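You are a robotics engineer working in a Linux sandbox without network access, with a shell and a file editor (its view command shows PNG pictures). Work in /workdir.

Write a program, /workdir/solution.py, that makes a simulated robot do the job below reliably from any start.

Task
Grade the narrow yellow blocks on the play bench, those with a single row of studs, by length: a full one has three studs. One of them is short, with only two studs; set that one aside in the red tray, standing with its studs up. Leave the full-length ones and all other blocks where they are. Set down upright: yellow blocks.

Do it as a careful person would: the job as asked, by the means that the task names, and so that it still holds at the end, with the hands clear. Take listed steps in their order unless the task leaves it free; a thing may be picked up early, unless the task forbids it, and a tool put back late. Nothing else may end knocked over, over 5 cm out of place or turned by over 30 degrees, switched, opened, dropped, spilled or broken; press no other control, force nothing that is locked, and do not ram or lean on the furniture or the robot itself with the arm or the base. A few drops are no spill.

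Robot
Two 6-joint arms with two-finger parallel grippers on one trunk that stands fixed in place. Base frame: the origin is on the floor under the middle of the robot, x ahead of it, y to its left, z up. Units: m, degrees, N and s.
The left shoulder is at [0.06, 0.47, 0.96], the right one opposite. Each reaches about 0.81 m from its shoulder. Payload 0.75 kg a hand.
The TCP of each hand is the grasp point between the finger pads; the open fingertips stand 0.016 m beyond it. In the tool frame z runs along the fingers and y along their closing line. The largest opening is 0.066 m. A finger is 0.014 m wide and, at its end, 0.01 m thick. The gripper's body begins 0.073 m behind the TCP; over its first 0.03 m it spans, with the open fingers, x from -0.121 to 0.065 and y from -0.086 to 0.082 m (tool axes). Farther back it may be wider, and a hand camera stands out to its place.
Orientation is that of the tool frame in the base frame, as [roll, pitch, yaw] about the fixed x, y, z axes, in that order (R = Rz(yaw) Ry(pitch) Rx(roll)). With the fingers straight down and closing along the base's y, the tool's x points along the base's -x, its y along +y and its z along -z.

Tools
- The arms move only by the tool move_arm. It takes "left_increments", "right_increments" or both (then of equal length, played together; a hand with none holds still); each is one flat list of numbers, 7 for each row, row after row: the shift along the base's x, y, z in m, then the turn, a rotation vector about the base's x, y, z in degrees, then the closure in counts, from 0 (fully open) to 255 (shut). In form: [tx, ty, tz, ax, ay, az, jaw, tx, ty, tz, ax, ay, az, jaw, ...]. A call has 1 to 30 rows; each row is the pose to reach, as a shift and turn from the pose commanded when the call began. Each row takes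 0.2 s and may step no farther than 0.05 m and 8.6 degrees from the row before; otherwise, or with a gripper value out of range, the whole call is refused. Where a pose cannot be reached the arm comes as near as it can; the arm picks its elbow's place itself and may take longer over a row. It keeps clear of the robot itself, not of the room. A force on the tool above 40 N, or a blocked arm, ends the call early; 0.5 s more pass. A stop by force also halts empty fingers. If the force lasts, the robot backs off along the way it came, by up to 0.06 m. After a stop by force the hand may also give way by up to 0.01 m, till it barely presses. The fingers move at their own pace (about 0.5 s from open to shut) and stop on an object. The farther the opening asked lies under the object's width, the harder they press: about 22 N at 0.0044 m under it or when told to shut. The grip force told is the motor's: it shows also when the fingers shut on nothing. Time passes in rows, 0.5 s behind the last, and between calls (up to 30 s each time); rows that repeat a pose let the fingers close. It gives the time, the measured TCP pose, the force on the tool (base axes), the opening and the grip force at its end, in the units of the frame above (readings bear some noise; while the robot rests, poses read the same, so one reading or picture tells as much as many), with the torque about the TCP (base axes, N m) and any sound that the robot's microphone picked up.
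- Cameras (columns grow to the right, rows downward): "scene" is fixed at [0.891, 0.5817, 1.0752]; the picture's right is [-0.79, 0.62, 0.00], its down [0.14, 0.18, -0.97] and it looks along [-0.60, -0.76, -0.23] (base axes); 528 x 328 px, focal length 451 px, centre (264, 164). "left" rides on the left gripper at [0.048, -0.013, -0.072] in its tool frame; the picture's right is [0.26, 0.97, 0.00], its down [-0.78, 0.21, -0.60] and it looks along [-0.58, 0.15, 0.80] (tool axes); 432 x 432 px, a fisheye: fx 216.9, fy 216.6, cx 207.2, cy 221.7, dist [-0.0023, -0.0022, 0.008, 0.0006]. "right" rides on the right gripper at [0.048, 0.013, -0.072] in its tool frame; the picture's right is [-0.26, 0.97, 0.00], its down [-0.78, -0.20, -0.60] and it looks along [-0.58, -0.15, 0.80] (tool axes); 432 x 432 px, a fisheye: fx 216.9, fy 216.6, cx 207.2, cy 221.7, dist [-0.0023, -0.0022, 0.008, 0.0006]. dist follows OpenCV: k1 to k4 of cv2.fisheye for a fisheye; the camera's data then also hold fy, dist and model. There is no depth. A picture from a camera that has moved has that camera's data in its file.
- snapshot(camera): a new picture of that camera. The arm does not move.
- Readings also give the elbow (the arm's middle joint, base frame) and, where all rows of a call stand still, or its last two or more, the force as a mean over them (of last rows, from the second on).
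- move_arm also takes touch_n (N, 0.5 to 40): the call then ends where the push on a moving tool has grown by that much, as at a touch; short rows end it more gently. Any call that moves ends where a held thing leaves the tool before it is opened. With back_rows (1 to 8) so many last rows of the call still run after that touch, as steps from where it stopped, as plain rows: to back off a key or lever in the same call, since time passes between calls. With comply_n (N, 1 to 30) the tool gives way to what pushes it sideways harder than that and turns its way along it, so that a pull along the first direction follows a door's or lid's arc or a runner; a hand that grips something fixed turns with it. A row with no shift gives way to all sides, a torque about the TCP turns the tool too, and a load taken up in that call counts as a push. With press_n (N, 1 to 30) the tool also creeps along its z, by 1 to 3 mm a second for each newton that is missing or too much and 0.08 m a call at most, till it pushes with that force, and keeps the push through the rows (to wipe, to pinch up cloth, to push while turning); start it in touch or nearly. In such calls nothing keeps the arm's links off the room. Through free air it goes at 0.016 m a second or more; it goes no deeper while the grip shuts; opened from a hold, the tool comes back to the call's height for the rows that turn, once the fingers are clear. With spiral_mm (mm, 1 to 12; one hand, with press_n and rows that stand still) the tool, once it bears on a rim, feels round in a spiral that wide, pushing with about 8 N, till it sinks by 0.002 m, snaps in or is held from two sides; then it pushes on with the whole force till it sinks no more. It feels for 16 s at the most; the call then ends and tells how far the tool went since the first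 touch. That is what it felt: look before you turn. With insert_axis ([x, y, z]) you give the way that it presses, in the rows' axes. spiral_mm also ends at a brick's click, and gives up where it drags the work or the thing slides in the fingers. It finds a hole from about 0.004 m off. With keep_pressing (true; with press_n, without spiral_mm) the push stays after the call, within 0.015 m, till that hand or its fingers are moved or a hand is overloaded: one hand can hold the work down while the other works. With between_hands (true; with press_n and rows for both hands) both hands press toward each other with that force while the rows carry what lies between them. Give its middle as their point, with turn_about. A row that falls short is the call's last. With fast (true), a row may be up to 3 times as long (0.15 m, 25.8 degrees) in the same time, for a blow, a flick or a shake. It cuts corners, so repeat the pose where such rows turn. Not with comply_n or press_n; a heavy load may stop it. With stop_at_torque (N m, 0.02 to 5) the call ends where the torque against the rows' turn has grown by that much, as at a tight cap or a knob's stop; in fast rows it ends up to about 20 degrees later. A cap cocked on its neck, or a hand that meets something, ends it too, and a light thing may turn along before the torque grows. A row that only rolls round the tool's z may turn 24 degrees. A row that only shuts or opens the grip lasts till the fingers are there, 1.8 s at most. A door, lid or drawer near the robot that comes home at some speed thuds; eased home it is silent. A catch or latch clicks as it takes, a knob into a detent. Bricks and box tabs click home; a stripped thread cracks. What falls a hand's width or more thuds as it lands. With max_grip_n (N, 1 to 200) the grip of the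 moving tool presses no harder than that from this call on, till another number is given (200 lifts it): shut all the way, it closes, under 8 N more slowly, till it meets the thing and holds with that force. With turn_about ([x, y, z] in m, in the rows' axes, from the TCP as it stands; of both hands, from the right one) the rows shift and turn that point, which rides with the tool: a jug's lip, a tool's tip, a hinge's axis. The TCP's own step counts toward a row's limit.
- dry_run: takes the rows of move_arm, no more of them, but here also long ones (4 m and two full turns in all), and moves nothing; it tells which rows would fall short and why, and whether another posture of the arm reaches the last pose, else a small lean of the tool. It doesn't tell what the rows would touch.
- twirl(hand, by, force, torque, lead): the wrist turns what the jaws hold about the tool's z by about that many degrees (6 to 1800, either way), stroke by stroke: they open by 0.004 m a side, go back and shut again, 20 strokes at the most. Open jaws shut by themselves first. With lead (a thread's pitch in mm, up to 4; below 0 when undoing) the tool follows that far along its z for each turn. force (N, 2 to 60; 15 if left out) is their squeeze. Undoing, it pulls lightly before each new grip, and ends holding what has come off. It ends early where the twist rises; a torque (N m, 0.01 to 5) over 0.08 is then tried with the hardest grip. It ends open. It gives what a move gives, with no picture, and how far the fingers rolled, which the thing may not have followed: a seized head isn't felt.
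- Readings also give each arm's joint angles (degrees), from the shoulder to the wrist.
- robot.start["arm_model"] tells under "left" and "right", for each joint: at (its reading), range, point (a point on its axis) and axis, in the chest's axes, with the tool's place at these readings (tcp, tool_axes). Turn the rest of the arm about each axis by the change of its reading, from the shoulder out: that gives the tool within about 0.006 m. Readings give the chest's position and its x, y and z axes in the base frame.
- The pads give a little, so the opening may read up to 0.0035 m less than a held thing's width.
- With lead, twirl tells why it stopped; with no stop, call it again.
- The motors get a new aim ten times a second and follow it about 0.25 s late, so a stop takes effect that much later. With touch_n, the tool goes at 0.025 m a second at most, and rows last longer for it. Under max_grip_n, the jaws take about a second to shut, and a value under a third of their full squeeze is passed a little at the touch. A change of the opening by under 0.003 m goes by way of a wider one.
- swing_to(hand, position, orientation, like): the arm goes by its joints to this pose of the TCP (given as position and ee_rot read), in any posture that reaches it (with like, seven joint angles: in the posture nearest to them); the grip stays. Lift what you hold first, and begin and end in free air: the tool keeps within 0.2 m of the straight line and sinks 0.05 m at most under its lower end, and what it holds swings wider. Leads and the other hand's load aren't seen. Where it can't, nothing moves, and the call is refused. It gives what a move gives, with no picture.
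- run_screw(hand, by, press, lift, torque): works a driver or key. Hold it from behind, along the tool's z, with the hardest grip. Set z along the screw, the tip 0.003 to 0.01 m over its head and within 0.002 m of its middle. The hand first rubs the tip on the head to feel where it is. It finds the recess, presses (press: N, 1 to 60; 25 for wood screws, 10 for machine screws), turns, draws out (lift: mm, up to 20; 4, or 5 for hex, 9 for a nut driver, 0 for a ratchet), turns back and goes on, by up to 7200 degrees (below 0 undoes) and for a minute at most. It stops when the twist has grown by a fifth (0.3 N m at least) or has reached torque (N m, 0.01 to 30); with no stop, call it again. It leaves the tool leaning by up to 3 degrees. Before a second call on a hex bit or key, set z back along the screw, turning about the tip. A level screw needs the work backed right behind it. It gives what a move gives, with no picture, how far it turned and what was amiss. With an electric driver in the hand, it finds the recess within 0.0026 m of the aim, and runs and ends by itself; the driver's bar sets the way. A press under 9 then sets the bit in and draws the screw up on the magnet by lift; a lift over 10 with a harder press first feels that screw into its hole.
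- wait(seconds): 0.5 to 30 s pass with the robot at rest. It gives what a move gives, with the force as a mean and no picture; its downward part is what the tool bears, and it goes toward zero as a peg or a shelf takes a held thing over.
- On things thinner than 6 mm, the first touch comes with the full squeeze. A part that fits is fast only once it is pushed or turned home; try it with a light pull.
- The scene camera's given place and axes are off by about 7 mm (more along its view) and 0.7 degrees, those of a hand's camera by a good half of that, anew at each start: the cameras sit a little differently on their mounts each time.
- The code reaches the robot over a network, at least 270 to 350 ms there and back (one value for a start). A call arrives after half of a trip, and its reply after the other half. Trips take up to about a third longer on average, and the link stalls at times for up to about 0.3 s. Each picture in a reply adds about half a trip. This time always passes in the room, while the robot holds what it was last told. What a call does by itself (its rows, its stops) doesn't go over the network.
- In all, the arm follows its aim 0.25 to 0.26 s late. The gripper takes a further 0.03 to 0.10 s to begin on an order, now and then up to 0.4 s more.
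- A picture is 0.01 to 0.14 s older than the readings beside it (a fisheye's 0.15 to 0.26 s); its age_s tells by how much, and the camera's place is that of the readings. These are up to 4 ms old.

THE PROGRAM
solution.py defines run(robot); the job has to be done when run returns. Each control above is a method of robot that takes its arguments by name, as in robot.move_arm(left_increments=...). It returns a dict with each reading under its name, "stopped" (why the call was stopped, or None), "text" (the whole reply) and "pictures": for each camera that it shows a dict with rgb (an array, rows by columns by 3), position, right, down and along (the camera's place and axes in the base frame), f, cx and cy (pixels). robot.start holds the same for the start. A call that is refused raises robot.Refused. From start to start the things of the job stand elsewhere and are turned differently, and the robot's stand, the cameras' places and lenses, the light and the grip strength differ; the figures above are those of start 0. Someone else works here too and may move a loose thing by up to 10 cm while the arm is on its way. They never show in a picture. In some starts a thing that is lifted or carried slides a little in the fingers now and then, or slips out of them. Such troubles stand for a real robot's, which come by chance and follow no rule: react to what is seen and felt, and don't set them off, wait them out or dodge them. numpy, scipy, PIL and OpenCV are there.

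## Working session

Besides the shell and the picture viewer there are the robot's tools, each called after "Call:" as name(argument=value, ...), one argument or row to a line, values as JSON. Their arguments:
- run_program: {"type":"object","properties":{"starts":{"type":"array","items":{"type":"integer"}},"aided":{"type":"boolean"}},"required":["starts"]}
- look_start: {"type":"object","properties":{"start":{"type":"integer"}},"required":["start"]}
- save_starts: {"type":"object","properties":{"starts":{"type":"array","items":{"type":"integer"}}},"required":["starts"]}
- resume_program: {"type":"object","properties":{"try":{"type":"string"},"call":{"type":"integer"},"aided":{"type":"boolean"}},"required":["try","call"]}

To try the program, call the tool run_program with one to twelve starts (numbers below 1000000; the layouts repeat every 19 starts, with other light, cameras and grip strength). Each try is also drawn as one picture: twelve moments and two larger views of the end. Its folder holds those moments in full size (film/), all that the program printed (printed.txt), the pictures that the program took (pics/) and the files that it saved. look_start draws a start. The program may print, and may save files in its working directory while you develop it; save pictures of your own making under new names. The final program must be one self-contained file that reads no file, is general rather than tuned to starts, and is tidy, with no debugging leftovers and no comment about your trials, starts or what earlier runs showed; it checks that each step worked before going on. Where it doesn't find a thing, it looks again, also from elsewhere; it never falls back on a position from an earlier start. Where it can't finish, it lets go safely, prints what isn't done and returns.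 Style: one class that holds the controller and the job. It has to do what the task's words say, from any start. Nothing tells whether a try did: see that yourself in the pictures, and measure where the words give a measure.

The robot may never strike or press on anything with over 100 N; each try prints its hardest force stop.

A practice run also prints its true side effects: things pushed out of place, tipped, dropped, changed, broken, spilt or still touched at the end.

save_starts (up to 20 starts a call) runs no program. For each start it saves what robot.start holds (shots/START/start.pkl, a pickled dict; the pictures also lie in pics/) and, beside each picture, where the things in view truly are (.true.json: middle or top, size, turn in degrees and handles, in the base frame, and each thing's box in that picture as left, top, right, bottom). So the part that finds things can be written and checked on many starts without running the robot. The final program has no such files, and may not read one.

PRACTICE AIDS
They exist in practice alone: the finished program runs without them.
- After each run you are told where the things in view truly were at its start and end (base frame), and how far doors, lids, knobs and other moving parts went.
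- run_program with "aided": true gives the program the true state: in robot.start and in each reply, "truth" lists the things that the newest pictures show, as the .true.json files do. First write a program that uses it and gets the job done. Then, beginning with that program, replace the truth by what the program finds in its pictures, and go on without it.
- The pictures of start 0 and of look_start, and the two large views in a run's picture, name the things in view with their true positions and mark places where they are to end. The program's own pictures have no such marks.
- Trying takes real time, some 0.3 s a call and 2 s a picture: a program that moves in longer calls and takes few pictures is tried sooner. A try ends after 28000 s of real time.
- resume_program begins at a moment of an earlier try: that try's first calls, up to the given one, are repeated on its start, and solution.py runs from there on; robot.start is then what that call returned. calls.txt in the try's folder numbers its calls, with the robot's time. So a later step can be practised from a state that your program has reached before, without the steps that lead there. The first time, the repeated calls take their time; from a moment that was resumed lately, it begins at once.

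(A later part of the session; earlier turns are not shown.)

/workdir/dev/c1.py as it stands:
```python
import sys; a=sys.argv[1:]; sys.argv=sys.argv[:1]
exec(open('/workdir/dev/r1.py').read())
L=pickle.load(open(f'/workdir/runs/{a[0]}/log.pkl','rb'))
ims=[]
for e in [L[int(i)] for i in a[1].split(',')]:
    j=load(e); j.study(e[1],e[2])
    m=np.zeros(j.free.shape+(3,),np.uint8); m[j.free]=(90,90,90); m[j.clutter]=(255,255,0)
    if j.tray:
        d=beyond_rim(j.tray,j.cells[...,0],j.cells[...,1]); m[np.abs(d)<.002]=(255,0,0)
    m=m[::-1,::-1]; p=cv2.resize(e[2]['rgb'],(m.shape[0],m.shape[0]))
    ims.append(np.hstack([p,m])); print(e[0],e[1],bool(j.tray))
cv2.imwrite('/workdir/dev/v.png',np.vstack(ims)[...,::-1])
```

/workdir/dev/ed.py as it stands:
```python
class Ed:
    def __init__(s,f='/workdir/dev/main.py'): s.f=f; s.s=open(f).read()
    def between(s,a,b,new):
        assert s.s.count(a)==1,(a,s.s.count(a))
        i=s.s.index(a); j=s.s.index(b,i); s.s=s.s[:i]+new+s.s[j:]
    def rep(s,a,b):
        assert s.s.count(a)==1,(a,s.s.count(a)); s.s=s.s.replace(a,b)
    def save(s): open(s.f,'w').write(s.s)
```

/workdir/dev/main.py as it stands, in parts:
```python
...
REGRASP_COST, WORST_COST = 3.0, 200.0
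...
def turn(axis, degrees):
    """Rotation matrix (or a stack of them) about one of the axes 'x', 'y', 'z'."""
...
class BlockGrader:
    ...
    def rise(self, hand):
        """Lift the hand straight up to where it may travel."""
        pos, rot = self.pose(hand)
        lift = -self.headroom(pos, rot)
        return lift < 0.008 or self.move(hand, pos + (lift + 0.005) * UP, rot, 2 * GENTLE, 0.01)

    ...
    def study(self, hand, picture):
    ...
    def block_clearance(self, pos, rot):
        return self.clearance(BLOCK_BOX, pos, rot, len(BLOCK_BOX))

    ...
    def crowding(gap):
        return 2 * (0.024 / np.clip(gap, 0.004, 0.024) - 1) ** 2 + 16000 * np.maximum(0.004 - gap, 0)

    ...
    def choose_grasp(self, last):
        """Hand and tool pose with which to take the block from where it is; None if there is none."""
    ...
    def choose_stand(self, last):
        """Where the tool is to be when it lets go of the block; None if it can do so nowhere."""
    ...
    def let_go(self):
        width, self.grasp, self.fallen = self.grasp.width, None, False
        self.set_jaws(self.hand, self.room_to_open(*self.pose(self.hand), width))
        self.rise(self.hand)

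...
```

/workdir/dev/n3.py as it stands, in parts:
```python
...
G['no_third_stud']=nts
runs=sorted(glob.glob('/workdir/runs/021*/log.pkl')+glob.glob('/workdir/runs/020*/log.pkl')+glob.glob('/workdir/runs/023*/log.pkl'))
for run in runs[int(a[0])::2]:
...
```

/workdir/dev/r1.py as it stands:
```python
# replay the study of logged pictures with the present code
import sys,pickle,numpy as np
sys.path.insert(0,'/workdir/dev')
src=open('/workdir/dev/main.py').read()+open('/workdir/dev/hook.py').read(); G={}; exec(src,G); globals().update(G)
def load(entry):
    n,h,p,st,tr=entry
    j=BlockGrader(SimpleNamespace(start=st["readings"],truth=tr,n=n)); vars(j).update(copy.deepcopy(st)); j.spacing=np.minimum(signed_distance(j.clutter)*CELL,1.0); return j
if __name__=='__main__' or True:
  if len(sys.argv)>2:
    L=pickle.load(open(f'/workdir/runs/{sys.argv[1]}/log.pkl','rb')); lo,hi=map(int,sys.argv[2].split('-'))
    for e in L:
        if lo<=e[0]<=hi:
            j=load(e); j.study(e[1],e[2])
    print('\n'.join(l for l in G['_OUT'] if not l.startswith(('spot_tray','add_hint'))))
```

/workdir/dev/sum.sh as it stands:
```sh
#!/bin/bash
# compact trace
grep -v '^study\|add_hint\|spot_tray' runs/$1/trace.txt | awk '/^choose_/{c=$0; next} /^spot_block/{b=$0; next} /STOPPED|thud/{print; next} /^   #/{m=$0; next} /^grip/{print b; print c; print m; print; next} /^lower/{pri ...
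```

```bash
cd /workdir; grep -v '^study\|add_hint\|spot_tray' runs/025_start1214/trace.txt | cut -c1-150 | awk '/^grip/{g=1} g{print}' | head -48; echo; dev/sum.sh 025_start1213
```

```text
grip == True 
   #17 mv r rows 8 t=51.3 [492 -92 880] cmd [5 4 124] F [-1.9 -1.7 -8.1] w 0.0322  
choose_stand hand=right rest=upright needs=None cost=3.4 [420 10 786] tilt 15 roll 0 yaw 105 gap 29 
   #18 mv r rows 8 t=54.6 [431 -24 930] cmd [-65 67 24] F [-20.1 -20.5 -6.1] w 0.0321  
watch_hold [-2 -1 29] tilt 1 ERR [2 -6 -1] true tilt 1 
choose_stand hand=right rest=upright needs=None cost=3.6 [421 8 788] tilt 15 roll 0 yaw 105 gap 30 
   #20 mv r rows 9 t=59.3 [420 7 866] cmd [-9 31 -62] F [-13.7 -16.8 0.2] w 0.0321  
watch_hold [-2 -1 29] tilt 1 ERR [2 -5 -1] true tilt 2 
choose_stand hand=right rest=upright needs=None cost=3.4 [421 8 788] tilt 15 roll 0 yaw 105 gap 30 
   #22 mv r rows 7 t=63.9 [424 13 835] cmd [1 1 -52] F [-14.2 -18.2 15.5] w 0.0321  
move FAILED to [421 8 814] 
lower == False 
   #23 mv r rows 5 t=65.7 [421 7 859] cmd [2 1 71] F [7.3 8.0 -7.5] w 0.0324  
   #24 mv r rows 3 t=67.2 [423 15 887] cmd [1 7 31] F [6.5 7.8 -6.2] w 0.0324  
choose_stand hand=right rest=upright needs=None cost=3.3 [421 8 788] tilt 15 roll 0 yaw 105 gap 30 
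   #25 mv r rows 4 t=69.7 [430 -26 928] cmd [7 -46 31] F [20.9 23.7 0.5] w 0.0324  
watch_hold [-3 -1 28] tilt 3 ERR [2 -5 -2] true tilt 3 
choose_stand hand=right rest=upright needs=None cost=3.6 [421 8 787] tilt 13 roll -0 yaw 105 gap 30 
   #27 mv r rows 10 t=74.5 [423 5 877] cmd [-9 36 -73] F [-9.3 -9.9 2.2] w 0.0324  
   #28 mv r rows 3 t=76.0 [420 7 865] cmd [-3 3 -10] F [-13.3 -16.4 1.0] w 0.0324  
watch_hold [-3 -1 28] tilt 2 ERR [2 -5 -1] true tilt 2 
choose_stand hand=right rest=upright needs=None cost=3.5 [421 8 787] tilt 13 roll -0 yaw 105 gap 30 
   #30 mv r rows 7 t=80.1 [424 13 835] cmd [3 0 -52] F [-10.6 -12.5 15.7] w 0.0324  
move FAILED to [421 8 813] 
lower == False 
   #31 mv r rows 5 t=82.1 [421 7 857] cmd [2 1 72] F [-0.5 -1.3 -8.9] w 0.0324  
   #32 mv r rows 3 t=83.5 [425 16 887] cmd [3 7 33] F [-1.1 0.2 -9.0] w 0.0324  
choose_stand hand=right rest=upright needs=None cost=3.3 [421 8 787] tilt 13 roll -0 yaw 105 gap 30 
   #33 mv r rows 4 t=86.4 [428 -23 927] cmd [2 -43 32] F [18.5 20.3 -1.8] w 0.0324  
watch_hold [-3 -1 28] tilt 2 ERR [2 -6 -1] true tilt 2 
choose_stand hand=right rest=upright needs=None cost=3.6 [422 8 787] tilt 12 roll -1 yaw 105 gap 30 
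   #35 mv r rows 10 t=91.2 [421 7 874] cmd [-7 33 -73] F [-16.3 -21.0 -1.7] w 0.0324  
   #36 mv r rows 2 t=92.4 [422 8 870] cmd [0 1 -7] F [-5.2 -6.0 3.0] w 0.0324  
   #37 mv r rows 2 t=93.7 [420 7 864] cmd [-1 -1 -3] F [-18.7 -22.2 -1.1] w 0.0324  
watch_hold [-2 -1 28] tilt 3 ERR [2 -5 -1] true tilt 2 
choose_stand hand=right rest=upright needs=None cost=3.8 [421 8 787] tilt 13 roll -1 yaw 105 gap 30 
   #39 mv r rows 7 t=98.2 [423 13 835] cmd [2 1 -51] F [-15.5 -19.3 14.6] w 0.0324  
move FAILED to [421 8 813] 
lower == False 
   #40 mv r rows 5 t=100.0 [421 7 857] cmd [2 1 72] F [-1.4 -1.3 -7.8] w 0.0324  
   #41 mv r rows 3 t=101.5 [422 12 885] cmd [-1 6 29] F [-0.1 0.3 -8.2] w 0.0324  
   #42 mv r rows 8 t=104.0 [490 -90 891] cmd [70 -106 -2] F [21.6 18.5 -1.6] w 0.0324  
   #43 mv r rows 3 t=105.4 [491 -90 891] cmd [-1 -0 -12] F [11.9 9.4 3.1] w 0.0324  
   #44 mv r rows 3 t=106.9 [490 -91 888] cmd [-1 -1 -12] F [3.1 4.4 3.4] w 0.0324  
   #45 mv r rows 2 t=108.1 [491 -91 887] cmd [-0 0 -4] F [4.6 3.7 5.9] w 0.0324  
   #46 mv r rows 2 t=109.4 [491 -91 885] cmd [-0 -0 -4] F [3.7 2.7 5.2] w 0.0324  
   #47 mv r rows 2 t=110.7 [491 -91 881] cmd [-0 -0 -4] F [2.0 2.6 6.5] w 0.0324  
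   #48 mv r rows 2 t=112.0 [491 -91 877] cmd [-0 -0 -4] F [2.7 2.4 5.2] w 0.0324  

spot_block upright [435 -108 760] yaw 122 c10 o0.98 f1.00 b1.00 s60 lean[2.1 1.7] ERR[3 -0] 4 tilt 0 (2.1s)
search == True (3.3s)
spot_block upright [435 -106 760] yaw 118 c36 o0.97 f0.99 b0.91 s109 lean[0.3 1.8] ERR[3 2] 0 tilt 0 
choose_grasp hand=left needs=block cost=4.5[0 0 27] [435 -106 787] tilt 38 roll 0 yaw -62 gap 23 
   #24 mv l rows 1 t=71.1 [432 -106 837] cmd [0 0 10] F [-9.9 16.0 -1.4] w 0.0632  
grip == False 
spot_block upright [434 -107 760] yaw 122 c8 o0.98 f1.00 b1.00 s61 lean[1.4 1.2] ERR[2 1] 4 tilt 0 
search == True (1.9s)
spot_block upright [428 -108 756] yaw 122 c18 o0.98 f0.99 b1.00 s99 lean[-0.9 0.6] ERR[-4 0] 4 tilt 0 
choose_grasp hand=right needs=block cost=2.7[0 0 27] [428 -108 783] tilt 30 roll 0 yaw 122 gap 25 
   #43 mv r rows 4 t=116.1 [429 -106 783] cmd [0 0 0] F [-11.2 -7.9 3.8] w 0.0323  
grip == True 
watch_hold [-0 -0 27] tilt 3 ERR [-2 3 3] true tilt 2 
watch_hold [0 -0 27] tilt 4 ERR [-2 3 3] true tilt 2 
choose_stand hand=right rest=upright needs=tray cost=2.5 [377 133 796] tilt 32 roll 0 yaw 60 gap 16 
   #62 mv r rows 1 t=150.5 [376 135 795] cmd [0 0 7] F [-7.8 -15.6 6.0] w 0.0323  
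lower == True 
spot_block upright [372 140 768] yaw 58 c38 o0.96 f0.98 b1.00 s60 lean[4.2 5.7] ERR[-7 9] 1 tilt 0 
search == True (2.6s)
```

```bash
cd /workdir; export OMP_NUM_THREADS=1; grep 'spot_tray\|^study\|^lower\|^grip' runs/025_start1214/trace.txt | cut -c1-130 | head -24; python - <<'E'
import pickle,sys
sys.argv=sys.argv[:1]
exec(open('/workdir/dev/r1.py').read())
L=pickle.load(open('/workdir/runs/025_start1214/log.pkl','rb'))
for i,e in enumerate(L[:12]): print(i,e[0],[(t['name'],t.get('centre') or t.get('top'),t['yaw']) for t in e[4] if t['name']=='tray red'])
E
python dev/c1.py 025_start1214 3,5,6
```

```text
spot_tray upright [400 166 775] yaw 55 c31 o0.98 f0.99 b0.94 s94 lean[-0.8 -0.2] ERR[0 4] -1 tilt None 
spot_tray upright [392 156 771] yaw 59 c32 o0.98 f1.00 b0.81 s101 lean[2.4 -1.3] ERR[-8 -6] 3 tilt None 
study #0 right lean [2.4 -1.3] bench 0.760 mount [-3 -0 2] 38 (2.2s)
spot_tray upright [404 176 766] yaw 54 c8 o0.99 f1.00 b0.86 s130 lean[-4.1 0.4] ERR[4 14] -2 tilt None 
study #0 left lean [-4.1 0.4] bench 0.760 mount [-1 -4 0] 39 (3.2s)
spot_tray upright [390 162 766] yaw 57 c74 o0.96 f0.97 b0.33 s95 lean[2.1 0.2] ERR[-10 -0] 1 tilt None 
study #3 right lean [2.4 -1.0] bench 0.760 mount [-3 -0 2] 38 (2.8s)
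study #5 right lean [2.2 -0.9] bench 0.758 mount [-3 -0 2] 38 (2.7s)
study #8 right lean [1.8 -0.6] bench 0.759 mount [-3 -0 2] 38 (2.5s)
grip == True 
study #19 right lean [1.8 -0.6] bench 0.759 mount [-3 -0 2] 38 
study #21 right lean [1.8 -0.6] bench 0.759 mount [-3 -0 2] 38 
lower == False 
study #26 right lean [1.8 -0.6] bench 0.759 mount [-3 -0 2] 38 
study #29 right lean [1.8 -0.6] bench 0.759 mount [-3 -0 2] 38 
lower == False 
study #34 right lean [1.8 -0.6] bench 0.759 mount [-3 -0 2] 38 
study #38 right lean [1.8 -0.6] bench 0.759 mount [-3 -0 2] 38 
lower == False 
study #78 right lean [1.9 -0.5] bench 0.761 mount [-3 -0 2] 38 (2.4s)
study #80 right lean [1.9 -0.5] bench 0.758 mount [-3 -0 2] 38 (2.0s)
study #83 right lean [1.6 -0.3] bench 0.759 mount [-3 -0 2] 38 (2.2s)
grip == True 
study #94 right lean [1.6 -0.3] bench 0.759 mount [-3 -0 2] 38 
0 0 [('tray red', [0.4, 0.162, 0.764], 56.0)]
1 0 [('tray red', [0.4, 0.162, 0.764], 56.0)]
2 3 [('tray red', [0.4, 0.162, 0.764], 56.0)]
3 5 [('tray red', [0.4, 0.162, 0.764], 56.0)]
4 8 [('tray red', [0.4, 0.162, 0.764], 56.0)]
5 19 [('tray red', [0.4, 0.162, 0.764], 56.0)]
6 21 [('tray red', [0.4, 0.162, 0.764], 56.0)]
7 26 [('tray red', [0.402, 0.163, 0.764], 55.0)]
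8 29 [('tray red', [0.402, 0.163, 0.764], 55.0)]
9 34 [('tray red', [0.403, 0.164, 0.764], 55.0)]
10 38 [('tray red', [0.403, 0.164, 0.764], 55.0)]
11 78 [('tray red', [0.403, 0.162, 0.764], 54.0)]
5 right True
19 right True
21 right True
```

View /workdir/dev/v.png

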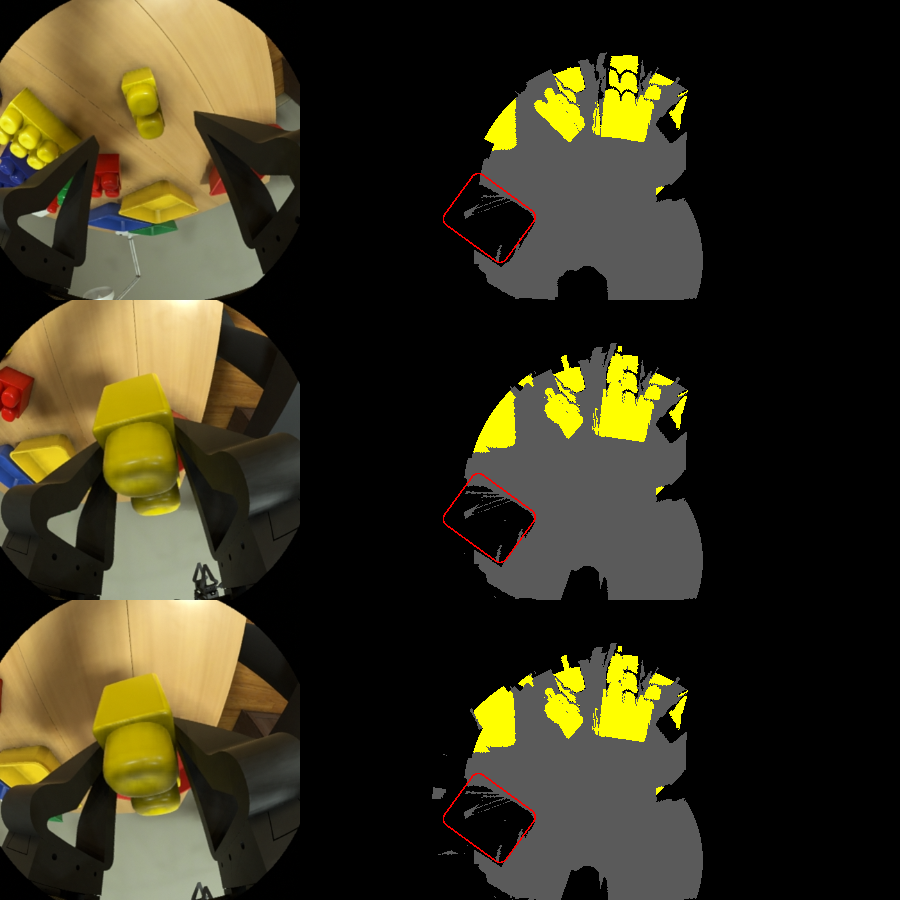

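```bash
cd /workdir; grep -v '^study\|add_hint' runs/025_start1213/trace.txt | cut -c1-150 | awk '/^grip/{exit} {print}' | tail -34
```

```text
spot_tray upright [398 164 759] yaw 141 c67 o0.96 f0.98 b0.95 s103 lean[0.2 -0.3] ERR[12 18] -1 tilt None 
spot_block none (6.1s)
spot_tray upright [386 148 771] yaw 142 c17 o0.99 f1.00 b0.94 s123 lean[0.1 -1.7] ERR[0 2] -0 tilt None 
spot_block none (3.8s)
   #1 mv l rows 12 t=20.3 [279 451 1065] cmd [-53 320 44] F [11.1 -1.8 4.0] w 0.0663  
   #2 mv r rows 9 t=23.0 [438 -99 903] cmd [120 56 -160] F [-18.2 -17.2 -3.3] w 0.0659  
spot_tray upright [373 144 767] yaw 145 c11 o0.98 f1.00 b0.27 s103 lean[3.1 -0.2] ERR[-13 -2] 3 tilt None 
spot_block upright [435 -108 760] yaw 122 c10 o0.98 f1.00 b1.00 s60 lean[2.1 1.7] ERR[3 -0] 4 tilt 0 (2.1s)
search == True (3.3s)
choose_grasp hand=left needs=block cost=3.0[0 0 27] [435 -108 787] tilt 35 roll 0 yaw -58 gap 24 
   #4 mv r rows 16 t=32.4 [281 -448 1072] cmd [-162 -353 165] F [10.0 2.1 4.8] w 0.0659  
   #5 mv l rows 20 t=37.4 [405 -56 859] cmd [130 -513 -201] F [-10.7 16.2 1.3] w 0.0663  
spot_block upright [437 -108 760] yaw 118 c10 o0.98 f1.00 b1.00 s69 lean[0.1 0.6] ERR[5 0] 0 tilt 0 
choose_grasp hand=left needs=block cost=3.8[0 0 27] [437 -108 787] tilt 35 roll 0 yaw -61 gap 23 
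   #7 mv l rows 8 t=43.2 [437 -111 840] cmd [32 -52 -17] F [-17.5 24.1 1.8] w 0.0663  
   #8 mv l rows 3 t=44.7 [437 -106 836] cmd [2 4 17] F [9.2 -13.9 -3.9] w 0.0663  
   #9 mv l rows 2 t=46.0 [437 -107 837] cmd [-1 -3 6] F [15.9 -21.8 -4.6] w 0.0663  
spot_block upright [435 -106 760] yaw 118 c36 o0.97 f0.99 b0.91 s109 lean[0.3 1.8] ERR[3 2] 0 tilt 0 
choose_grasp hand=left needs=block cost=4.5[0 0 27] [435 -106 787] tilt 38 roll 0 yaw -62 gap 23 
   #11 mv l rows 4 t=51.6 [437 -108 838] cmd [0 0 0] F [17.7 -24.5 -3.7] w 0.0632  
   #12 mv l rows 2 t=53.0 [434 -105 828] cmd [0 3 -8] F [17.9 -26.9 -5.8] w 0.0632  
   #13 mv l rows 4 t=54.7 [436 -105 824] cmd [-1 3 -28] F [6.8 -9.8 1.7] w 0.0632  
   #14 mv l rows 3 t=56.2 [437 -107 825] cmd [0 -4 -3] F [-9.9 16.0 3.3] w 0.0632  
   #15 mv l rows 1 t=57.3 [436 -107 827] cmd [0 0 11] F [-8.4 13.4 0.1] w 0.0632  
   #16 mv l rows 5 t=59.3 [436 -109 840] cmd [2 -3 35] F [-0.4 0.6 -7.9] w 0.0632  
   #17 mv l rows 3 t=60.8 [437 -102 831] cmd [2 7 -13] F [18.1 -26.5 -5.9] w 0.0632  
   #18 mv l rows 4 t=62.5 [440 -106 835] cmd [-1 -3 -23] F [-13.5 20.4 3.6] w 0.0632  
   #19 mv l rows 1 t=63.6 [440 -105 835] cmd [0 0 11] F [-6.3 9.9 -1.6] w 0.0632  
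   #20 mv l rows 5 t=65.5 [440 -106 849] cmd [3 -1 35] F [-0.2 -0.5 -8.9] w 0.0632  
   #21 mv l rows 3 t=67.0 [432 -107 840] cmd [-10 -1 -13] F [17.9 -25.7 -5.5] w 0.0632  
   #22 mv l rows 4 t=68.7 [432 -109 842] cmd [1 1 -24] F [-15.8 22.1 2.5] w 0.0632  
   #23 mv l rows 2 t=70.0 [433 -107 837] cmd [1 2 -7] F [-16.9 22.1 1.6] w 0.0632  
   #24 mv l rows 1 t=71.1 [432 -106 837] cmd [0 0 10] F [-9.9 16.0 -1.4] w 0.0632  
reach_round == False 
```

```bash
cd /workdir; export OMP_NUM_THREADS=1; python - <<'E'
import sys; sys.path.insert(0,'/workdir/dev')
from ed import Ed
e=Ed()
e.rep('''                gap = self.block_clearance(pos, rot)
                for twin in (rot, rot @ turn("z", 180)):
                    poses += [(p, twin, cost, final, rest) for p, cost in zip(pos, costs + self.crowding(gap))
                              if cost < WORST_COST]
''','''                # A stop on the bench gets twice the room, since its neighbours are seen only from afar.
                gap = self.block_clearance(pos, rot) / (1 if final else 2)
                for twin in (rot, rot @ turn("z", 180)):
                    poses += [(p, twin, cost, final, rest) for p, cost in zip(pos, costs + self.crowding(gap))
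                              if cost < WORST_COST / 4]
''')
e.rep('''                self.let_go()
                return
            self.rise(self.hand)
''','''                self.let_go()
                return
            self.misses.append(target)
            self.rise(self.hand)
''')
e.save()
E
cat > dev/p5.py <<'E'
# replay planning at logged moments
import sys; a=sys.argv[1:]; sys.argv=sys.argv[:1]
exec(open('/workdir/dev/r1.py').read())
import glob
for run in sorted(glob.glob('/workdir/runs/'+a[0]+'*/log.pkl')):
    L=pickle.load(open(run,'rb')); G['_OUT'].clear()
    k=next((i for i,e in enumerate(L) if e[3]['grasp'] is not None),None)
    if k is None: continue
    j=load(L[k-1]); j.study(L[k-1][1],L[k-1][2]); G['_OUT'].clear(); t=j.choose_grasp(None)
    if t: j.hand=t.hand; j.grasp=t.grasp; j.choose_stand(None)
    print(run.split('/')[-2][9:],' | '.join(l[13:].replace('hand=','').replace('needs=','').replace('rest=upright ','') for l in G['_OUT'] if l.startswith('choose'))); G['_LOG'].clear()
E
python dev/p5.py 024 & python dev/p5.py 025 > /tmp/o2; wait; cat /tmp/o2
```

```text
1200 right block cost=3.2[0 0 27] [424 -88 788] tilt -7 roll -0 yaw 70 gap 30  | right None cost=3.6 [420 -10 788] tilt -7 roll -0 yaw 165 gap 30 
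1201 left block cost=1.4[0 0 27] [330 -109 788] tilt 24 roll 3 yaw -115 gap 25  | left tray cost=0.4 [391 144 798] tilt 23 roll 0 yaw -150 gap 23 
1202 left block cost=0.6[0 0 27] [427 -59 783] tilt 23 roll -0 yaw -77 gap 27  | left tray cost=0.3 [430 176 798] tilt 23 roll -0 yaw -75 gap 22 
1203 right block cost=3.1[0 0 27] [405 -148 786] tilt 0 roll 0 yaw 33 gap 32 (2.0s) | right None cost=3.2 [380 -30 786] tilt 0 roll 0 yaw 0 gap 28 
1204 right block cost=3.0[0 0 27] [353 -161 787] tilt 0 roll 0 yaw 20 gap 32 (2.2s) | right None cost=3.0 [380 -10 787] tilt 0 roll -0 yaw 15 gap 32 
1205 right block cost=4.4[-18 0 29] [533 -211 789] tilt 23 roll -0 yaw 50 gap 15  | right tray cost=0.4 [389 -13 802] tilt 23 roll -0 yaw 75 gap 24 
1206 right block cost=0.1[0 0 27] [345 -143 787] tilt 7 roll -0 yaw -11 gap 31  | right tray cost=0.2 [325 57 786] tilt 7 roll 0 yaw -0 gap 25 
1207 left block cost=0.3[0 0 27] [382 -59 787] tilt 15 roll 0 yaw -94 gap 22  | left tray cost=0.2 [374 93 797] tilt 15 roll 0 yaw -105 gap 24 
1208 right block cost=7.2[0 0 37] [530 -38 795] tilt 38 roll 0 yaw 13 gap 21  | right tray cost=3.6 [429 99 801] tilt 38 roll 0 yaw 90 gap 14 
1209 left block cost=0.1[0 0 27] [346 -52 789] tilt 7 roll -0 yaw -115 gap 31  | left tray cost=0.1 [426 198 798] tilt 7 roll 0 yaw -105 gap 22 
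1209 left block cost=0.1[0 0 27] [347 -53 793] tilt -7 roll 0 yaw 66 gap 30  | left tray cost=0.2 [419 193 801] tilt -7 roll 0 yaw 30 gap 24 
1210 left block cost=0.6[0 0 27] [362 -114 788] tilt 23 roll -0 yaw -61 gap 27 (1.6s) | left tray cost=0.4 [426 136 802] tilt 23 roll -0 yaw -75 gap 20 
1211 right block cost=3.4[0 0 27] [450 -111 788] tilt 0 roll 0 yaw 71 gap 32  | right None cost=3.5 [420 -30 788] tilt 0 roll 0 yaw 90 gap 32 
1212 right block cost=0.2[0 0 27] [435 -145 791] tilt -7 roll 0 yaw -12 gap 23  | right tray cost=0.2 [378 15 797] tilt -8 roll 1 yaw -45 gap 22 
1213 right block cost=2.6[0 0 27] [428 -108 783] tilt 30 roll 0 yaw 122 gap 25  | right tray cost=2.3 [388 134 802] tilt 34 roll 0 yaw 60 gap 18 
1214 right block cost=3.6[0 0 27] [491 -93 786] tilt 15 roll -0 yaw 69 gap 29  | right None cost=3.6 [440 -10 786] tilt 15 roll 0 yaw 105 gap 29 
1215 right block cost=0.0[0 0 27] [396 -178 787] tilt 0 roll -0 yaw 117 gap 25  | right tray cost=0.1 [381 -2 798] tilt 0 roll -0 yaw 90 gap 25 
1216 right block cost=13.8[-18 0 29] [536 -297 789] tilt -38 roll -0 yaw -119 gap 10  | right None cost=6.2 [482 10 789] tilt -38 roll -0 yaw 180 gap 17 
1217 left block cost=0.8[0 0 27] [336 -120 782] tilt 24 roll 0 yaw -77 gap 26  | left tray cost=0.5 [342 135 798] tilt 23 roll -0 yaw -120 gap 24 
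1218 right block cost=1.3[0 0 27] [575 -259 789] tilt 15 roll 0 yaw 78 gap 22 (1.9s) | right tray cost=1.3 [412 65 800] tilt 17 roll 0 yaw 45 gap 18 
1219 right block cost=3.2[0 0 27] [424 -89 787] tilt -7 roll -0 yaw 71 gap 30  | right None cost=3.6 [420 -10 787] tilt -7 roll 0 yaw 165 gap 30 
1220 left block cost=1.6[0 0 27] [331 -109 788] tilt 24 roll 3 yaw -115 gap 24  | left tray cost=0.5 [395 145 796] tilt 23 roll -0 yaw -150 gap 20 
```

```bash
cd /workdir; cp dev/main.py dev/main_v11.py; cat dev/main.py dev/hook.py > solution.py
```

```text
(no output)
```

Call:
run_program(
  starts=[1214,1221,1222,1223,1224,1227,1230,1232,1233,1235,1252,1254],
  aided=true,
)

```text
start 1214: the program ran to its end; ended at 179 s after 77 calls; force stops 0; side effects: none; picture: runs/026_start1214/film.png
truly, at the start (base frame, m): two-stud block middle [0.49, -0.088, 0.789], turned 66.0 degrees; tray red top [0.4, 0.162, 0.764], turned 56.0 degrees; sorting tray middle [0.4, 0.162, 0.785], turned 56.0 degrees; three-stud block middle [0.455, -0.29, 0.789], turned -90.0 degrees; sorting tray middle [0.655, 0.19, 0.785], turned -91.0 degrees; square block middle [0.641, -0.024, 0.789], turned -42.0 degrees; eight-stud block middle [0.635, -0.157, 0.789], turned -102.0 degrees; square block middle [0.627, -0.291, 0.789], turned -53.0 degrees
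truly, at the end (base frame, m): two-stud block middle [0.404, 0.163, 0.793], turned 111.0 degrees; tray red top [0.4, 0.162, 0.764], turned 56.0 degrees; three-stud block middle [0.426, -0.46, 0.776], turned -90.0 degrees; three-stud block middle [0.455, -0.29, 0.789], turned -90.0 degrees; sorting tray middle [0.4, 0.162, 0.785], turned 56.0 degrees; square block middle [0.632, -0.516, 0.789], turned -42.0 degrees
Done: the short yellow block stands upright in the red tray.
calls 77 looks 11 clock 178.8 picks ['True', 'True'] lowers ['True', 'True'] stops 0

start 1221: the program ran to its end; ended at 198 s after 82 calls; force stops 0; side effects: none; picture: runs/026_start1221/film.png
truly, at the start (base frame, m): two-stud block middle [0.47, -0.125, 0.789], turned -75.0 degrees; tray red top [0.427, 0.182, 0.764], turned 49.0 degrees; sorting tray middle [0.427, 0.182, 0.785], turned 49.0 degrees; three-stud block middle [0.455, -0.29, 0.789], turned -90.0 degrees
truly, at the end (base frame, m): two-stud block middle [0.43, 0.182, 0.793], turned -68.0 degrees; tray red top [0.427, 0.182, 0.764], turned 49.0 degrees; three-stud block middle [0.426, -0.46, 0.776], turned -90.0 degrees; three-stud block middle [0.455, -0.29, 0.789], turned -90.0 degrees; sorting tray middle [0.427, 0.182, 0.785], turned 49.0 degrees; square block middle [0.632, -0.516, 0.789], turned -42.0 degrees
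truly, parts that move: middle bench drawer slides from 0 (shut) to 360 (open) mm: 0 at the start, 0 to 0 on the way, 0 at the end; left bench drawer slides from 0 (shut) to 360 (open) mm: 0 at the start, 0 to 0 on the way, 0 at the end
Done: the short yellow block stands upright in the red tray.
calls 82 looks 13 clock 198.0 picks ['True', 'True'] lowers ['True', 'True'] stops 0

start 1222: the program ran to its end; ended at 216 s after 83 calls; force stops 0; side effects: none; picture: runs/026_start1222/film.png
truly, at the start (base frame, m): two-stud block middle [0.404, -0.152, 0.789], turned 31.0 degrees; tray red top [0.386, 0.146, 0.764], turned -145.0 degrees; sorting tray middle [0.386, 0.146, 0.785], turned -145.0 degrees; three-stud block middle [0.455, -0.34, 0.789], turned -90.0 degrees; sorting tray middle [0.655, 0.14, 0.785], turned -91.0 degrees; square block middle [0.641, -0.074, 0.789], turned -42.0 degrees; left bench drawer middle [0.523, 0.095, 0.632], slid to 0.0 (shut 0.0, open 0.36)
truly, at the end (base frame, m): two-stud block middle [0.386, 0.144, 0.793], turned -27.0 degrees; tray red top [0.386, 0.146, 0.764], turned -145.0 degrees; three-stud block middle [0.426, -0.51, 0.776], turned -90.0 degrees; three-stud block middle [0.455, -0.34, 0.789], turned -90.0 degrees; sorting tray middle [0.386, 0.146, 0.785], turned -145.0 degrees
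truly, parts that move: left bench drawer slides from 0 (shut) to 360 (open) mm: 0 at the start, 0 to 0 on the way, 0 at the end; middle bench drawer slides from 0 (shut) to 360 (open) mm: 0 at the start, 0 to 0 on the way, 0 at the end
Done: the short yellow block stands upright in the red tray.
calls 83 looks 13 clock 215.4 picks ['True', 'True'] lowers ['True', 'True'] stops 0

start 1223: the program ran to its end; ended at 187 s after 74 calls; force stops 0; side effects: none; picture: runs/026_start1223/film.png
truly, at the start (base frame, m): two-stud block middle [0.396, -0.117, 0.789], turned 7.0 degrees; tray red top [0.463, 0.196, 0.764], turned -89.0 degrees; three-stud block middle [0.455, -0.29, 0.789], turned -90.0 degrees; sorting tray middle [0.463, 0.196, 0.785], turned -89.0 degrees; eight-stud block middle [0.635, -0.157, 0.789], turned -102.0 degrees; square block middle [0.641, -0.024, 0.789], turned -42.0 degrees; square block middle [0.627, -0.291, 0.789], turned -53.0 degrees; three-stud block middle [0.426, -0.46, 0.776], turned -90.0 degrees; sorting tray middle [0.655, 0.19, 0.785], turned -91.0 degrees
truly, at the end (base frame, m): two-stud block middle [0.461, 0.194, 0.793], turned -11.0 degrees; tray red top [0.463, 0.196, 0.764], turned -89.0 degrees; three-stud block middle [0.426, -0.46, 0.776], turned -90.0 degrees; three-stud block middle [0.455, -0.29, 0.789], turned -90.0 degrees; sorting tray middle [0.463, 0.196, 0.785], turned -89.0 degrees; square block middle [0.632, -0.516, 0.789], turned -42.0 degrees
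Done: the short yellow block stands upright in the red tray.
calls 74 looks 11 clock 186.6 picks ['True', 'True'] lowers ['True', 'True'] stops 0

start 1224: the program ran to its end; ended at 110 s after 43 calls; force stops 0; side effects: none; picture: runs/026_start1224/film.png
truly, at the start (base frame, m): two-stud block middle [0.48, -0.155, 0.789], turned 47.0 degrees; tray red top [0.404, 0.005, 0.764], turned 81.0 degrees; sorting tray middle [0.404, 0.005, 0.785], turned 81.0 degrees; three-stud block middle [0.455, -0.34, 0.789], turned -90.0 degrees; sorting tray middle [0.655, 0.14, 0.785], turned -91.0 degrees; square block middle [0.641, -0.074, 0.789], turned -42.0 degrees; left bench drawer middle [0.523, 0.095, 0.632], slid to 0.0 (shut 0.0, open 0.36); three-stud block middle [0.426, -0.51, 0.776], turned -90.0 degrees; eight-stud block middle [0.635, -0.207, 0.789], turned -102.0 degrees; square block middle [0.627, -0.341, 0.789], turned -53.0 degrees
truly, at the end (base frame, m): two-stud block middle [0.405, 0.006, 0.793], turned 42.0 degrees; tray red top [0.404, 0.005, 0.764], turned 81.0 degrees; three-stud block middle [0.426, -0.51, 0.776], turned -90.0 degrees; three-stud block middle [0.455, -0.34, 0.789], turned -90.0 degrees; square block middle [0.627, -0.341, 0.789], turned -53.0 degrees
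truly, parts that move: left bench drawer slides from 0 (shut) to 360 (open) mm: 0 at the start, 0 to 0 on the way, 0 at the end
Done: the short yellow block stands upright in the red tray.
calls 43 looks 6 clock 109.4 picks ['True'] lowers ['True'] stops 0

start 1227: the program ran to its end; ended at 247 s after 113 calls; force stops 0; side effects: none; picture: runs/026_start1227/film.png
truly, at the start (base frame, m): two-stud block middle [0.524, -0.016, 0.789], turned 11.0 degrees; tray red top [0.435, 0.122, 0.764], turned -92.0 degrees; sorting tray middle [0.435, 0.122, 0.785], turned -92.0 degrees; sorting tray middle [0.705, 0.24, 0.785], turned -91.0 degrees; three-stud block middle [0.505, -0.24, 0.789], turned -90.0 degrees; left bench drawer middle [0.573, 0.195, 0.632], slid to 0.0 (shut 0.0, open 0.36); square block middle [0.691, 0.026, 0.789], turned -42.0 degrees
truly, at the end (base frame, m): two-stud block middle [0.432, 0.092, 0.793], turned 89.0 degrees; tray red top [0.435, 0.122, 0.764], turned -92.0 degrees; three-stud block middle [0.476, -0.41, 0.776], turned -90.0 degrees; three-stud block middle [0.505, -0.24, 0.789], turned -90.0 degrees
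truly, parts that move: left bench drawer slides from 0 (shut) to 360 (open) mm: 0 at the start, 0 to 0 on the way, 0 at the end; middle bench drawer slides from 0 (shut) to 360 (open) mm: 0 at the start, 0 to 0 on the way, 0 at the end
Done: the short yellow block stands upright in the red tray.
calls 113 looks 14 clock 247.1 picks ['True', 'True', 'True'] lowers ['True', 'True'] stops 0

start 1230: the program ran to its end; ended at 189 s after 82 calls; force stops 0; side effects: none; picture: runs/026_start1230/film.png
truly, at the start (base frame, m): two-stud block middle [0.449, -0.109, 0.789], turned -110.0 degrees; tray red top [0.433, 0.128, 0.764], turned 166.0 degrees; sorting tray middle [0.433, 0.128, 0.785], turned 166.0 degrees; three-stud block middle [0.505, -0.34, 0.789], turned -90.0 degrees; square block middle [0.691, -0.074, 0.789], turned -42.0 degrees; eight-stud block middle [0.685, -0.207, 0.789], turned -102.0 degrees; sorting tray middle [0.705, 0.14, 0.785], turned -91.0 degrees
truly, at the end (base frame, m): two-stud block middle [0.435, 0.132, 0.793], turned -91.0 degrees; tray red top [0.433, 0.128, 0.764], turned 166.0 degrees; three-stud block middle [0.476, -0.51, 0.776], turned -90.0 degrees; three-stud block middle [0.505, -0.34, 0.789], turned -90.0 degrees
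truly, parts that move: left bench drawer slides from 0 (shut) to 360 (open) mm: 0 at the start, 0 to 0 on the way, 0 at the end; middle bench drawer slides from 0 (shut) to 360 (open) mm: 0 at the start, 0 to 0 on the way, 0 at the end
Done: the short yellow block stands upright in the red tray.
calls 82 looks 11 clock 189.2 picks ['True', 'True'] lowers ['True', 'True'] stops 0

start 1232: the program ran to its end; ended at 123 s after 45 calls; force stops 0; side effects: none; picture: runs/026_start1232/film.png
truly, at the start (base frame, m): two-stud block middle [0.432, -0.108, 0.789], turned -62.0 degrees; tray red top [0.386, 0.146, 0.764], turned 142.0 degrees; sorting tray middle [0.386, 0.146, 0.785], turned 142.0 degrees; sorting tray middle [0.655, 0.19, 0.785], turned -91.0 degrees; three-stud block middle [0.455, -0.29, 0.789], turned -90.0 degrees; left bench drawer middle [0.523, 0.145, 0.632], slid to 0.0 (shut 0.0, open 0.36); square block middle [0.641, -0.024, 0.789], turned -42.0 degrees
truly, at the end (base frame, m): two-stud block middle [0.389, 0.148, 0.793], turned -134.0 degrees; tray red top [0.389, 0.144, 0.764], turned 141.0 degrees; three-stud block middle [0.426, -0.46, 0.776], turned -90.0 degrees; three-stud block middle [0.455, -0.29, 0.789], turned -90.0 degrees; sorting tray middle [0.389, 0.144, 0.785], turned 141.0 degrees
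truly, parts that move: left bench drawer slides from 0 (shut) to 360 (open) mm: 0 at the start, 0 to 0 on the way, 0 at the end; middle bench drawer slides from 0 (shut) to 360 (open) mm: 0 at the start, 0 to 0 on the way, 0 at the end
Done: the short yellow block stands upright in the red tray.
calls 45 looks 6 clock 123.2 picks ['True'] lowers ['True'] stops 0

start 1233: the program ran to its end; ended at 180 s after 78 calls; force stops 0; side effects: none; picture: runs/026_start1233/film.png
truly, at the start (base frame, m): two-stud block middle [0.49, -0.088, 0.789], turned 66.0 degrees; tray red top [0.4, 0.162, 0.764], turned 56.0 degrees; sorting tray middle [0.4, 0.162, 0.785], turned 56.0 degrees; three-stud block middle [0.455, -0.29, 0.789], turned -90.0 degrees; eight-stud block middle [0.635, -0.157, 0.789], turned -102.0 degrees; sorting tray middle [0.655, 0.19, 0.785], turned -91.0 degrees; square block middle [0.641, -0.024, 0.789], turned -42.0 degrees; square block middle [0.627, -0.291, 0.789], turned -53.0 degrees; left bench drawer middle [0.523, 0.145, 0.632], slid to 0.0 (shut 0.0, open 0.36); three-stud block middle [0.426, -0.46, 0.776], turned -90.0 degrees
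truly, at the end (base frame, m): two-stud block middle [0.402, 0.162, 0.793], turned 110.0 degrees; tray red top [0.4, 0.162, 0.764], turned 56.0 degrees; three-stud block middle [0.426, -0.46, 0.776], turned -90.0 degrees; three-stud block middle [0.455, -0.29, 0.789], turned -90.0 degrees; sorting tray middle [0.4, 0.162, 0.785], turned 56.0 degrees; square block middle [0.632, -0.516, 0.789], turned -42.0 degrees
truly, parts that move: left bench drawer slides from 0 (shut) to 360 (open) mm: 0 at the start, 0 to 0 on the way, 0 at the end
Done: the short yellow block stands upright in the red tray.
calls 78 looks 11 clock 179.8 picks ['True', 'True'] lowers ['True', 'True'] stops 0

start 1235: the program ran to its end; ended at 200 s after 83 calls; force stops 0; side effects: none; picture: runs/026_start1235/film.png
truly, at the start (base frame, m): two-stud block middle [0.53, -0.188, 0.789], turned -113.0 degrees; tray red top [0.562, 0.138, 0.764], turned 165.0 degrees; sorting tray middle [0.562, 0.138, 0.785], turned 165.0 degrees; three-stud block middle [0.576, -0.51, 0.776], turned -90.0 degrees
truly, at the end (base frame, m): two-stud block middle [0.563, 0.136, 0.793], turned -102.0 degrees; tray red top [0.563, 0.137, 0.764], turned 165.0 degrees; three-stud block middle [0.576, -0.51, 0.776], turned -90.0 degrees; three-stud block middle [0.605, -0.34, 0.789], turned -90.0 degrees
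truly, parts that move: middle bench drawer slides from 0 (shut) to 360 (open) mm: 0 at the start, 0 to 0 on the way, 0 at the end; left bench drawer slides from 0 (shut) to 360 (open) mm: 0 at the start, 0 to 0 on the way, 0 at the end
Done: the short yellow block stands upright in the red tray.
calls 83 looks 13 clock 199.5 picks ['True', 'True'] lowers ['True', 'True'] stops 0

start 1252: the program ran to its end; ended at 191 s after 82 calls; force stops 0; side effects: none; picture: runs/026_start1252/film.png
truly, at the start (base frame, m): two-stud block middle [0.49, -0.088, 0.789], turned 66.0 degrees; tray red top [0.4, 0.162, 0.764], turned 56.0 degrees; sorting tray middle [0.4, 0.162, 0.785], turned 56.0 degrees; sorting tray middle [0.655, 0.19, 0.785], turned -91.0 degrees; three-stud block middle [0.455, -0.29, 0.789], turned -90.0 degrees; square block middle [0.641, -0.024, 0.789], turned -42.0 degrees; left bench drawer middle [0.523, 0.145, 0.632], slid to 0.0 (shut 0.0, open 0.36)
truly, at the end (base frame, m): two-stud block middle [0.402, 0.16, 0.793], turned 110.0 degrees; tray red top [0.401, 0.161, 0.764], turned 56.0 degrees; three-stud block middle [0.426, -0.46, 0.776], turned -90.0 degrees; three-stud block middle [0.455, -0.29, 0.789], turned -90.0 degrees; sorting tray middle [0.401, 0.161, 0.785], turned 56.0 degrees; square block middle [0.632, -0.516, 0.789], turned -42.0 degrees
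truly, parts that move: left bench drawer slides from 0 (shut) to 360 (open) mm: 0 at the start, 0 to 0 on the way, 0 at the end
Done: the short yellow block stands upright in the red tray.
calls 82 looks 13 clock 190.6 picks ['True', 'True'] lowers ['True', 'True'] stops 0

start 1254: the program ran to its end; ended at 254 s after 116 calls; force stops 0; side effects: none; picture: runs/026_start1254/film.png
truly, at the start (base frame, m): two-stud block middle [0.53, -0.188, 0.789], turned -113.0 degrees; tray red top [0.562, 0.138, 0.764], turned 165.0 degrees; sorting tray middle [0.562, 0.138, 0.785], turned 165.0 degrees; three-stud block middle [0.576, -0.51, 0.776], turned -90.0 degrees
truly, at the end (base frame, m): two-stud block middle [0.557, 0.144, 0.793], turned 78.0 degrees; tray red top [0.562, 0.137, 0.764], turned 165.0 degrees; three-stud block middle [0.576, -0.51, 0.776], turned -90.0 degrees; three-stud block middle [0.605, -0.34, 0.789], turned -90.0 degrees
truly, parts that move: middle bench drawer slides from 0 (shut) to 360 (open) mm: 0 at the start, 0 to 0 on the way, 0 at the end; left bench drawer slides from 0 (shut) to 360 (open) mm: 0 at the start, 0 to 0 on the way, 0 at the end
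Done: the short yellow block stands upright in the red tray.
calls 116 looks 16 clock 253.8 picks ['True', 'True', 'True'] lowers ['True', 'True', 'True'] stops 0
```

```bash
cd /workdir; dev/sum.sh 026_start1227 | cut -c1-140; echo; dev/sum.sh 026_start1254 | cut -c1-140
```

```text
spot_block upright [525 -13 758] yaw 10 c10 o0.97 f1.00 b1.00 s57 lean[2.1 1.7] ERR[1 3] -1 tilt 0 (1.9s)
search == True (3.2s)
spot_block upright [524 -12 759] yaw 11 c24 o0.97 f0.99 b0.85 s90 lean[0.6 1.5] ERR[-0 4] 0 tilt 0 (2.1s)
choose_way_out == [ 0.015      -0.02598076  0.        ] 
   #17 mv r rows 4 t=54.6 [541 -8 818] cmd [0 0 0] F [10.3 15.3 4.7] w 0.0269  
grip == True 
spot_block upright [541 -39 759] yaw 10 c6 o0.97 f1.00 b1.00 s55 lean[1.1 -0.2] ERR[0 3] -2 tilt 0 (1.8s)
search == True (3.5s)
spot_block upright [542 -40 759] yaw 11 c67 o0.87 f1.00 b0.92 s100 lean[-1.0 -0.4] ERR[1 2] -1 tilt 0 (4.6s)
choose_grasp hand=right needs=block cost=11.2[0 0 27] [542 -40 786] tilt 30 roll 0 yaw 11 gap 21 
   #46 mv r rows 4 t=114.3 [543 -40 788] cmd [0 0 0] F [-7.7 -8.5 4.8] w 0.0323  
grip == True 
watch_hold [-0 -0 27] tilt 4 ERR [-2 3 -4] true tilt 3 
watch_hold [-2 1 28] tilt 2 ERR [-2 5 -5] true tilt 2 
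choose_stand hand=right rest=upright needs=None cost=11.8 [500 -32 788] tilt 29 roll -0 yaw 105 gap 27 
   #65 mv r rows 1 t=147.4 [498 -30 784] cmd [0 0 7] F [0.9 0.2 5.8] w 0.0322  
lower == True 
spot_block upright [500 -30 759] yaw 105 c7 o0.98 f1.00 b1.00 s59 lean[-0.4 0.2] ERR[-1 1] -0 tilt 0 
search == True (2.2s)
spot_block upright [498 -28 756] yaw 105 c25 o0.98 f1.00 b1.00 s105 lean[-0.7 -0.7] ERR[-3 3] 0 tilt 0 
choose_grasp hand=right needs=block cost=3.4[0 0 27] [498 -28 783] tilt 38 roll -0 yaw 105 gap 23 
   #85 mv r rows 4 t=191.0 [500 -27 784] cmd [0 0 0] F [-1.8 -1.5 4.1] w 0.0325  
grip == True 
watch_hold [0 0 27] tilt 1 ERR [-2 5 -0] true tilt 2 
watch_hold [-0 1 36] tilt 1 ERR [-2 5 -4] true tilt 1 
choose_stand hand=right rest=upright needs=tray cost=5.1 [427 95 801] tilt 39 roll -0 yaw 90 gap 17 
   #105 mv r rows 1 t=223.3 [429 95 796] cmd [0 0 9] F [-6.9 -6.3 4.5] w 0.0322  
lower == True 
spot_block upright [432 92 765] yaw 84 c16 o0.97 f0.99 b1.00 s62 lean[0.3 0.2] ERR[0 0] -5 tilt 0 (1.8s)
search == True (3.1s)

spot_block upright [530 -189 761] yaw 68 c8 o0.98 f1.00 b1.00 s59 lean[0.1 1.3] ERR[-0 -1] 1 tilt 0 (1.6s)
search == True (2.2s)
spot_block upright [532 -186 760] yaw 69 c28 o0.97 f0.99 b1.00 s90 lean[0.3 -1.1] ERR[2 2] 2 tilt 0 (1.9s)
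choose_grasp hand=right needs=block cost=9.3[0 0 27] [532 -186 787] tilt 23 roll -0 yaw 69 gap 19 
   #16 mv r rows 4 t=49.1 [532 -186 788] cmd [0 0 0] F [-1.7 -2.2 4.9] w 0.0324  
grip == True 
watch_hold [-1 1 28] tilt 3 ERR [1 3 -0] true tilt 3 
watch_hold [-1 1 28] tilt 4 ERR [2 3 -0] true tilt 4 
choose_stand hand=right rest=upright needs=None cost=9.6 [519 -31 788] tilt 24 roll -1 yaw 89 gap 26 
   #32 mv r rows 1 t=75.5 [520 -30 789] cmd [0 0 8] F [23.3 18.1 5.8] w 0.0324  
lower == True 
spot_block upright [523 -32 760] yaw 89 c8 o0.98 f1.00 b1.00 s58 lean[-0.1 0.1] ERR[2 0] 2 tilt 0 (2.1s)
search == True (3.1s)
spot_block upright [521 -31 760] yaw 88 c25 o0.98 f0.99 b1.00 s92 lean[-2.2 0.8] ERR[-0 1] 1 tilt 0 (1.9s)
choose_grasp hand=right needs=block cost=7.2[0 0 27] [521 -31 787] tilt 30 roll -0 yaw 88 gap 25 
   #50 mv r rows 4 t=116.3 [521 -30 788] cmd [0 0 0] F [-16.0 -11.0 5.4] w 0.0322  
grip == True 
watch_hold [1 1 33] tilt 4 ERR [3 -2 1] true tilt 5 
watch_hold [1 1 33] tilt 2 ERR [3 -2 0] true tilt 2 
choose_stand hand=right rest=upright needs=None cost=6.4 [501 -9 793] tilt 29 roll 0 yaw -0 gap 32 
   #66 mv r rows 1 t=146.4 [503 -9 797] cmd [0 0 7] F [-3.6 -6.2 6.7] w 0.0322  
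lower == True 
spot_block upright [501 -6 760] yaw 0 c14 o0.97 f0.99 b1.00 s56 lean[0.4 -0.1] ERR[2 3] 1 tilt 0 
search == True (2.2s)
spot_block upright [498 -15 764] yaw 178 c28 o0.98 f0.99 b1.00 s100 lean[-1.6 1.3] ERR[-1 -6] -1 tilt 0 (1.8s)
choose_grasp hand=left needs=block cost=3.3[0 0 27] [498 -15 791] tilt 32 roll -2 yaw -4 gap 23 
   #89 mv l rows 4 t=200.0 [498 -15 791] cmd [0 0 0] F [-11.6 16.6 4.0] w 0.0329  
grip == True 
watch_hold [0 -0 47] tilt 7 ERR [-1 -4 -3] true tilt 7 
watch_hold [1 -0 47] tilt 5 ERR [-0 -5 -2] true tilt 2 
choose_stand hand=left rest=upright needs=tray cost=1.3 [554 140 814] tilt 24 roll 1 yaw -105 gap 33 
   #110 mv l rows 1 t=237.3 [556 139 810] cmd [0 0 7] F [-12.2 5.7 5.9] w 0.0320  
lower == True 
spot_block upright [555 143 765] yaw 76 c25 o0.96 f0.99 b1.00 s61 lean[1.4 2.2] ERR[-2 -1] -2 tilt 0 (1.8s)
search == True (2.9s)
```

```bash
cd /workdir; python - <<'E'
import glob,re,os
n=0
for f in sorted(glob.glob('runs/*/trace.txt')):
    t=open(f).read()
    if 'STAGED' in t or 'STAGING' in t: continue
    n+=1
    w=[float(x) for x in re.findall(r' w (0\.\d+)',t)]
    hold=[int(m) for m in re.findall(r'watch_hold \[\S+ \S+ (\S+)\]',t)]
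    flags=[k for k in ('thud','STOPPED') if k in t]
    if flags or (w and min(w)<.015) or (hold and max(hold)>=40): print(f.split('/')[1],flags,min(w),max(hold,default=0))
print(n)
E
python -m pyflakes dev/main.py 2>&1 | head; awk 'length>120{print FNR": "length}' dev/main.py; python - <<'E'
import ast,re
s=open('/workdir/dev/main.py').read(); t=ast.parse(s)
names=[n.name for n in ast.walk(t) if isinstance(n,(ast.FunctionDef,ast.ClassDef))]+[x.id for n in t.body if isinstance(n,ast.Assign) for tg in n.targets for x in ast.walk(tg) if isinstance(x,ast.Name)]
print([n for n in names if len(re.findall(r'\b'+n+r'\b',s))<2])
E
```

```text
012_start2 ['thud', 'STOPPED'] 0.0 0
019_start1026 ['STOPPED'] 0.0 0
020_start1023 [] 0.0319 40
020_start1064 [] 0.0317 45
021_start1103 [] 0.0321 42
021_start1115 [] 0.0318 43
024_start1204 [] 0.0318 41
026_start1232 [] 0.0323 42
026_start1254 [] 0.032 47
113
python3.13: No module named pyflakes
['__init__']
```

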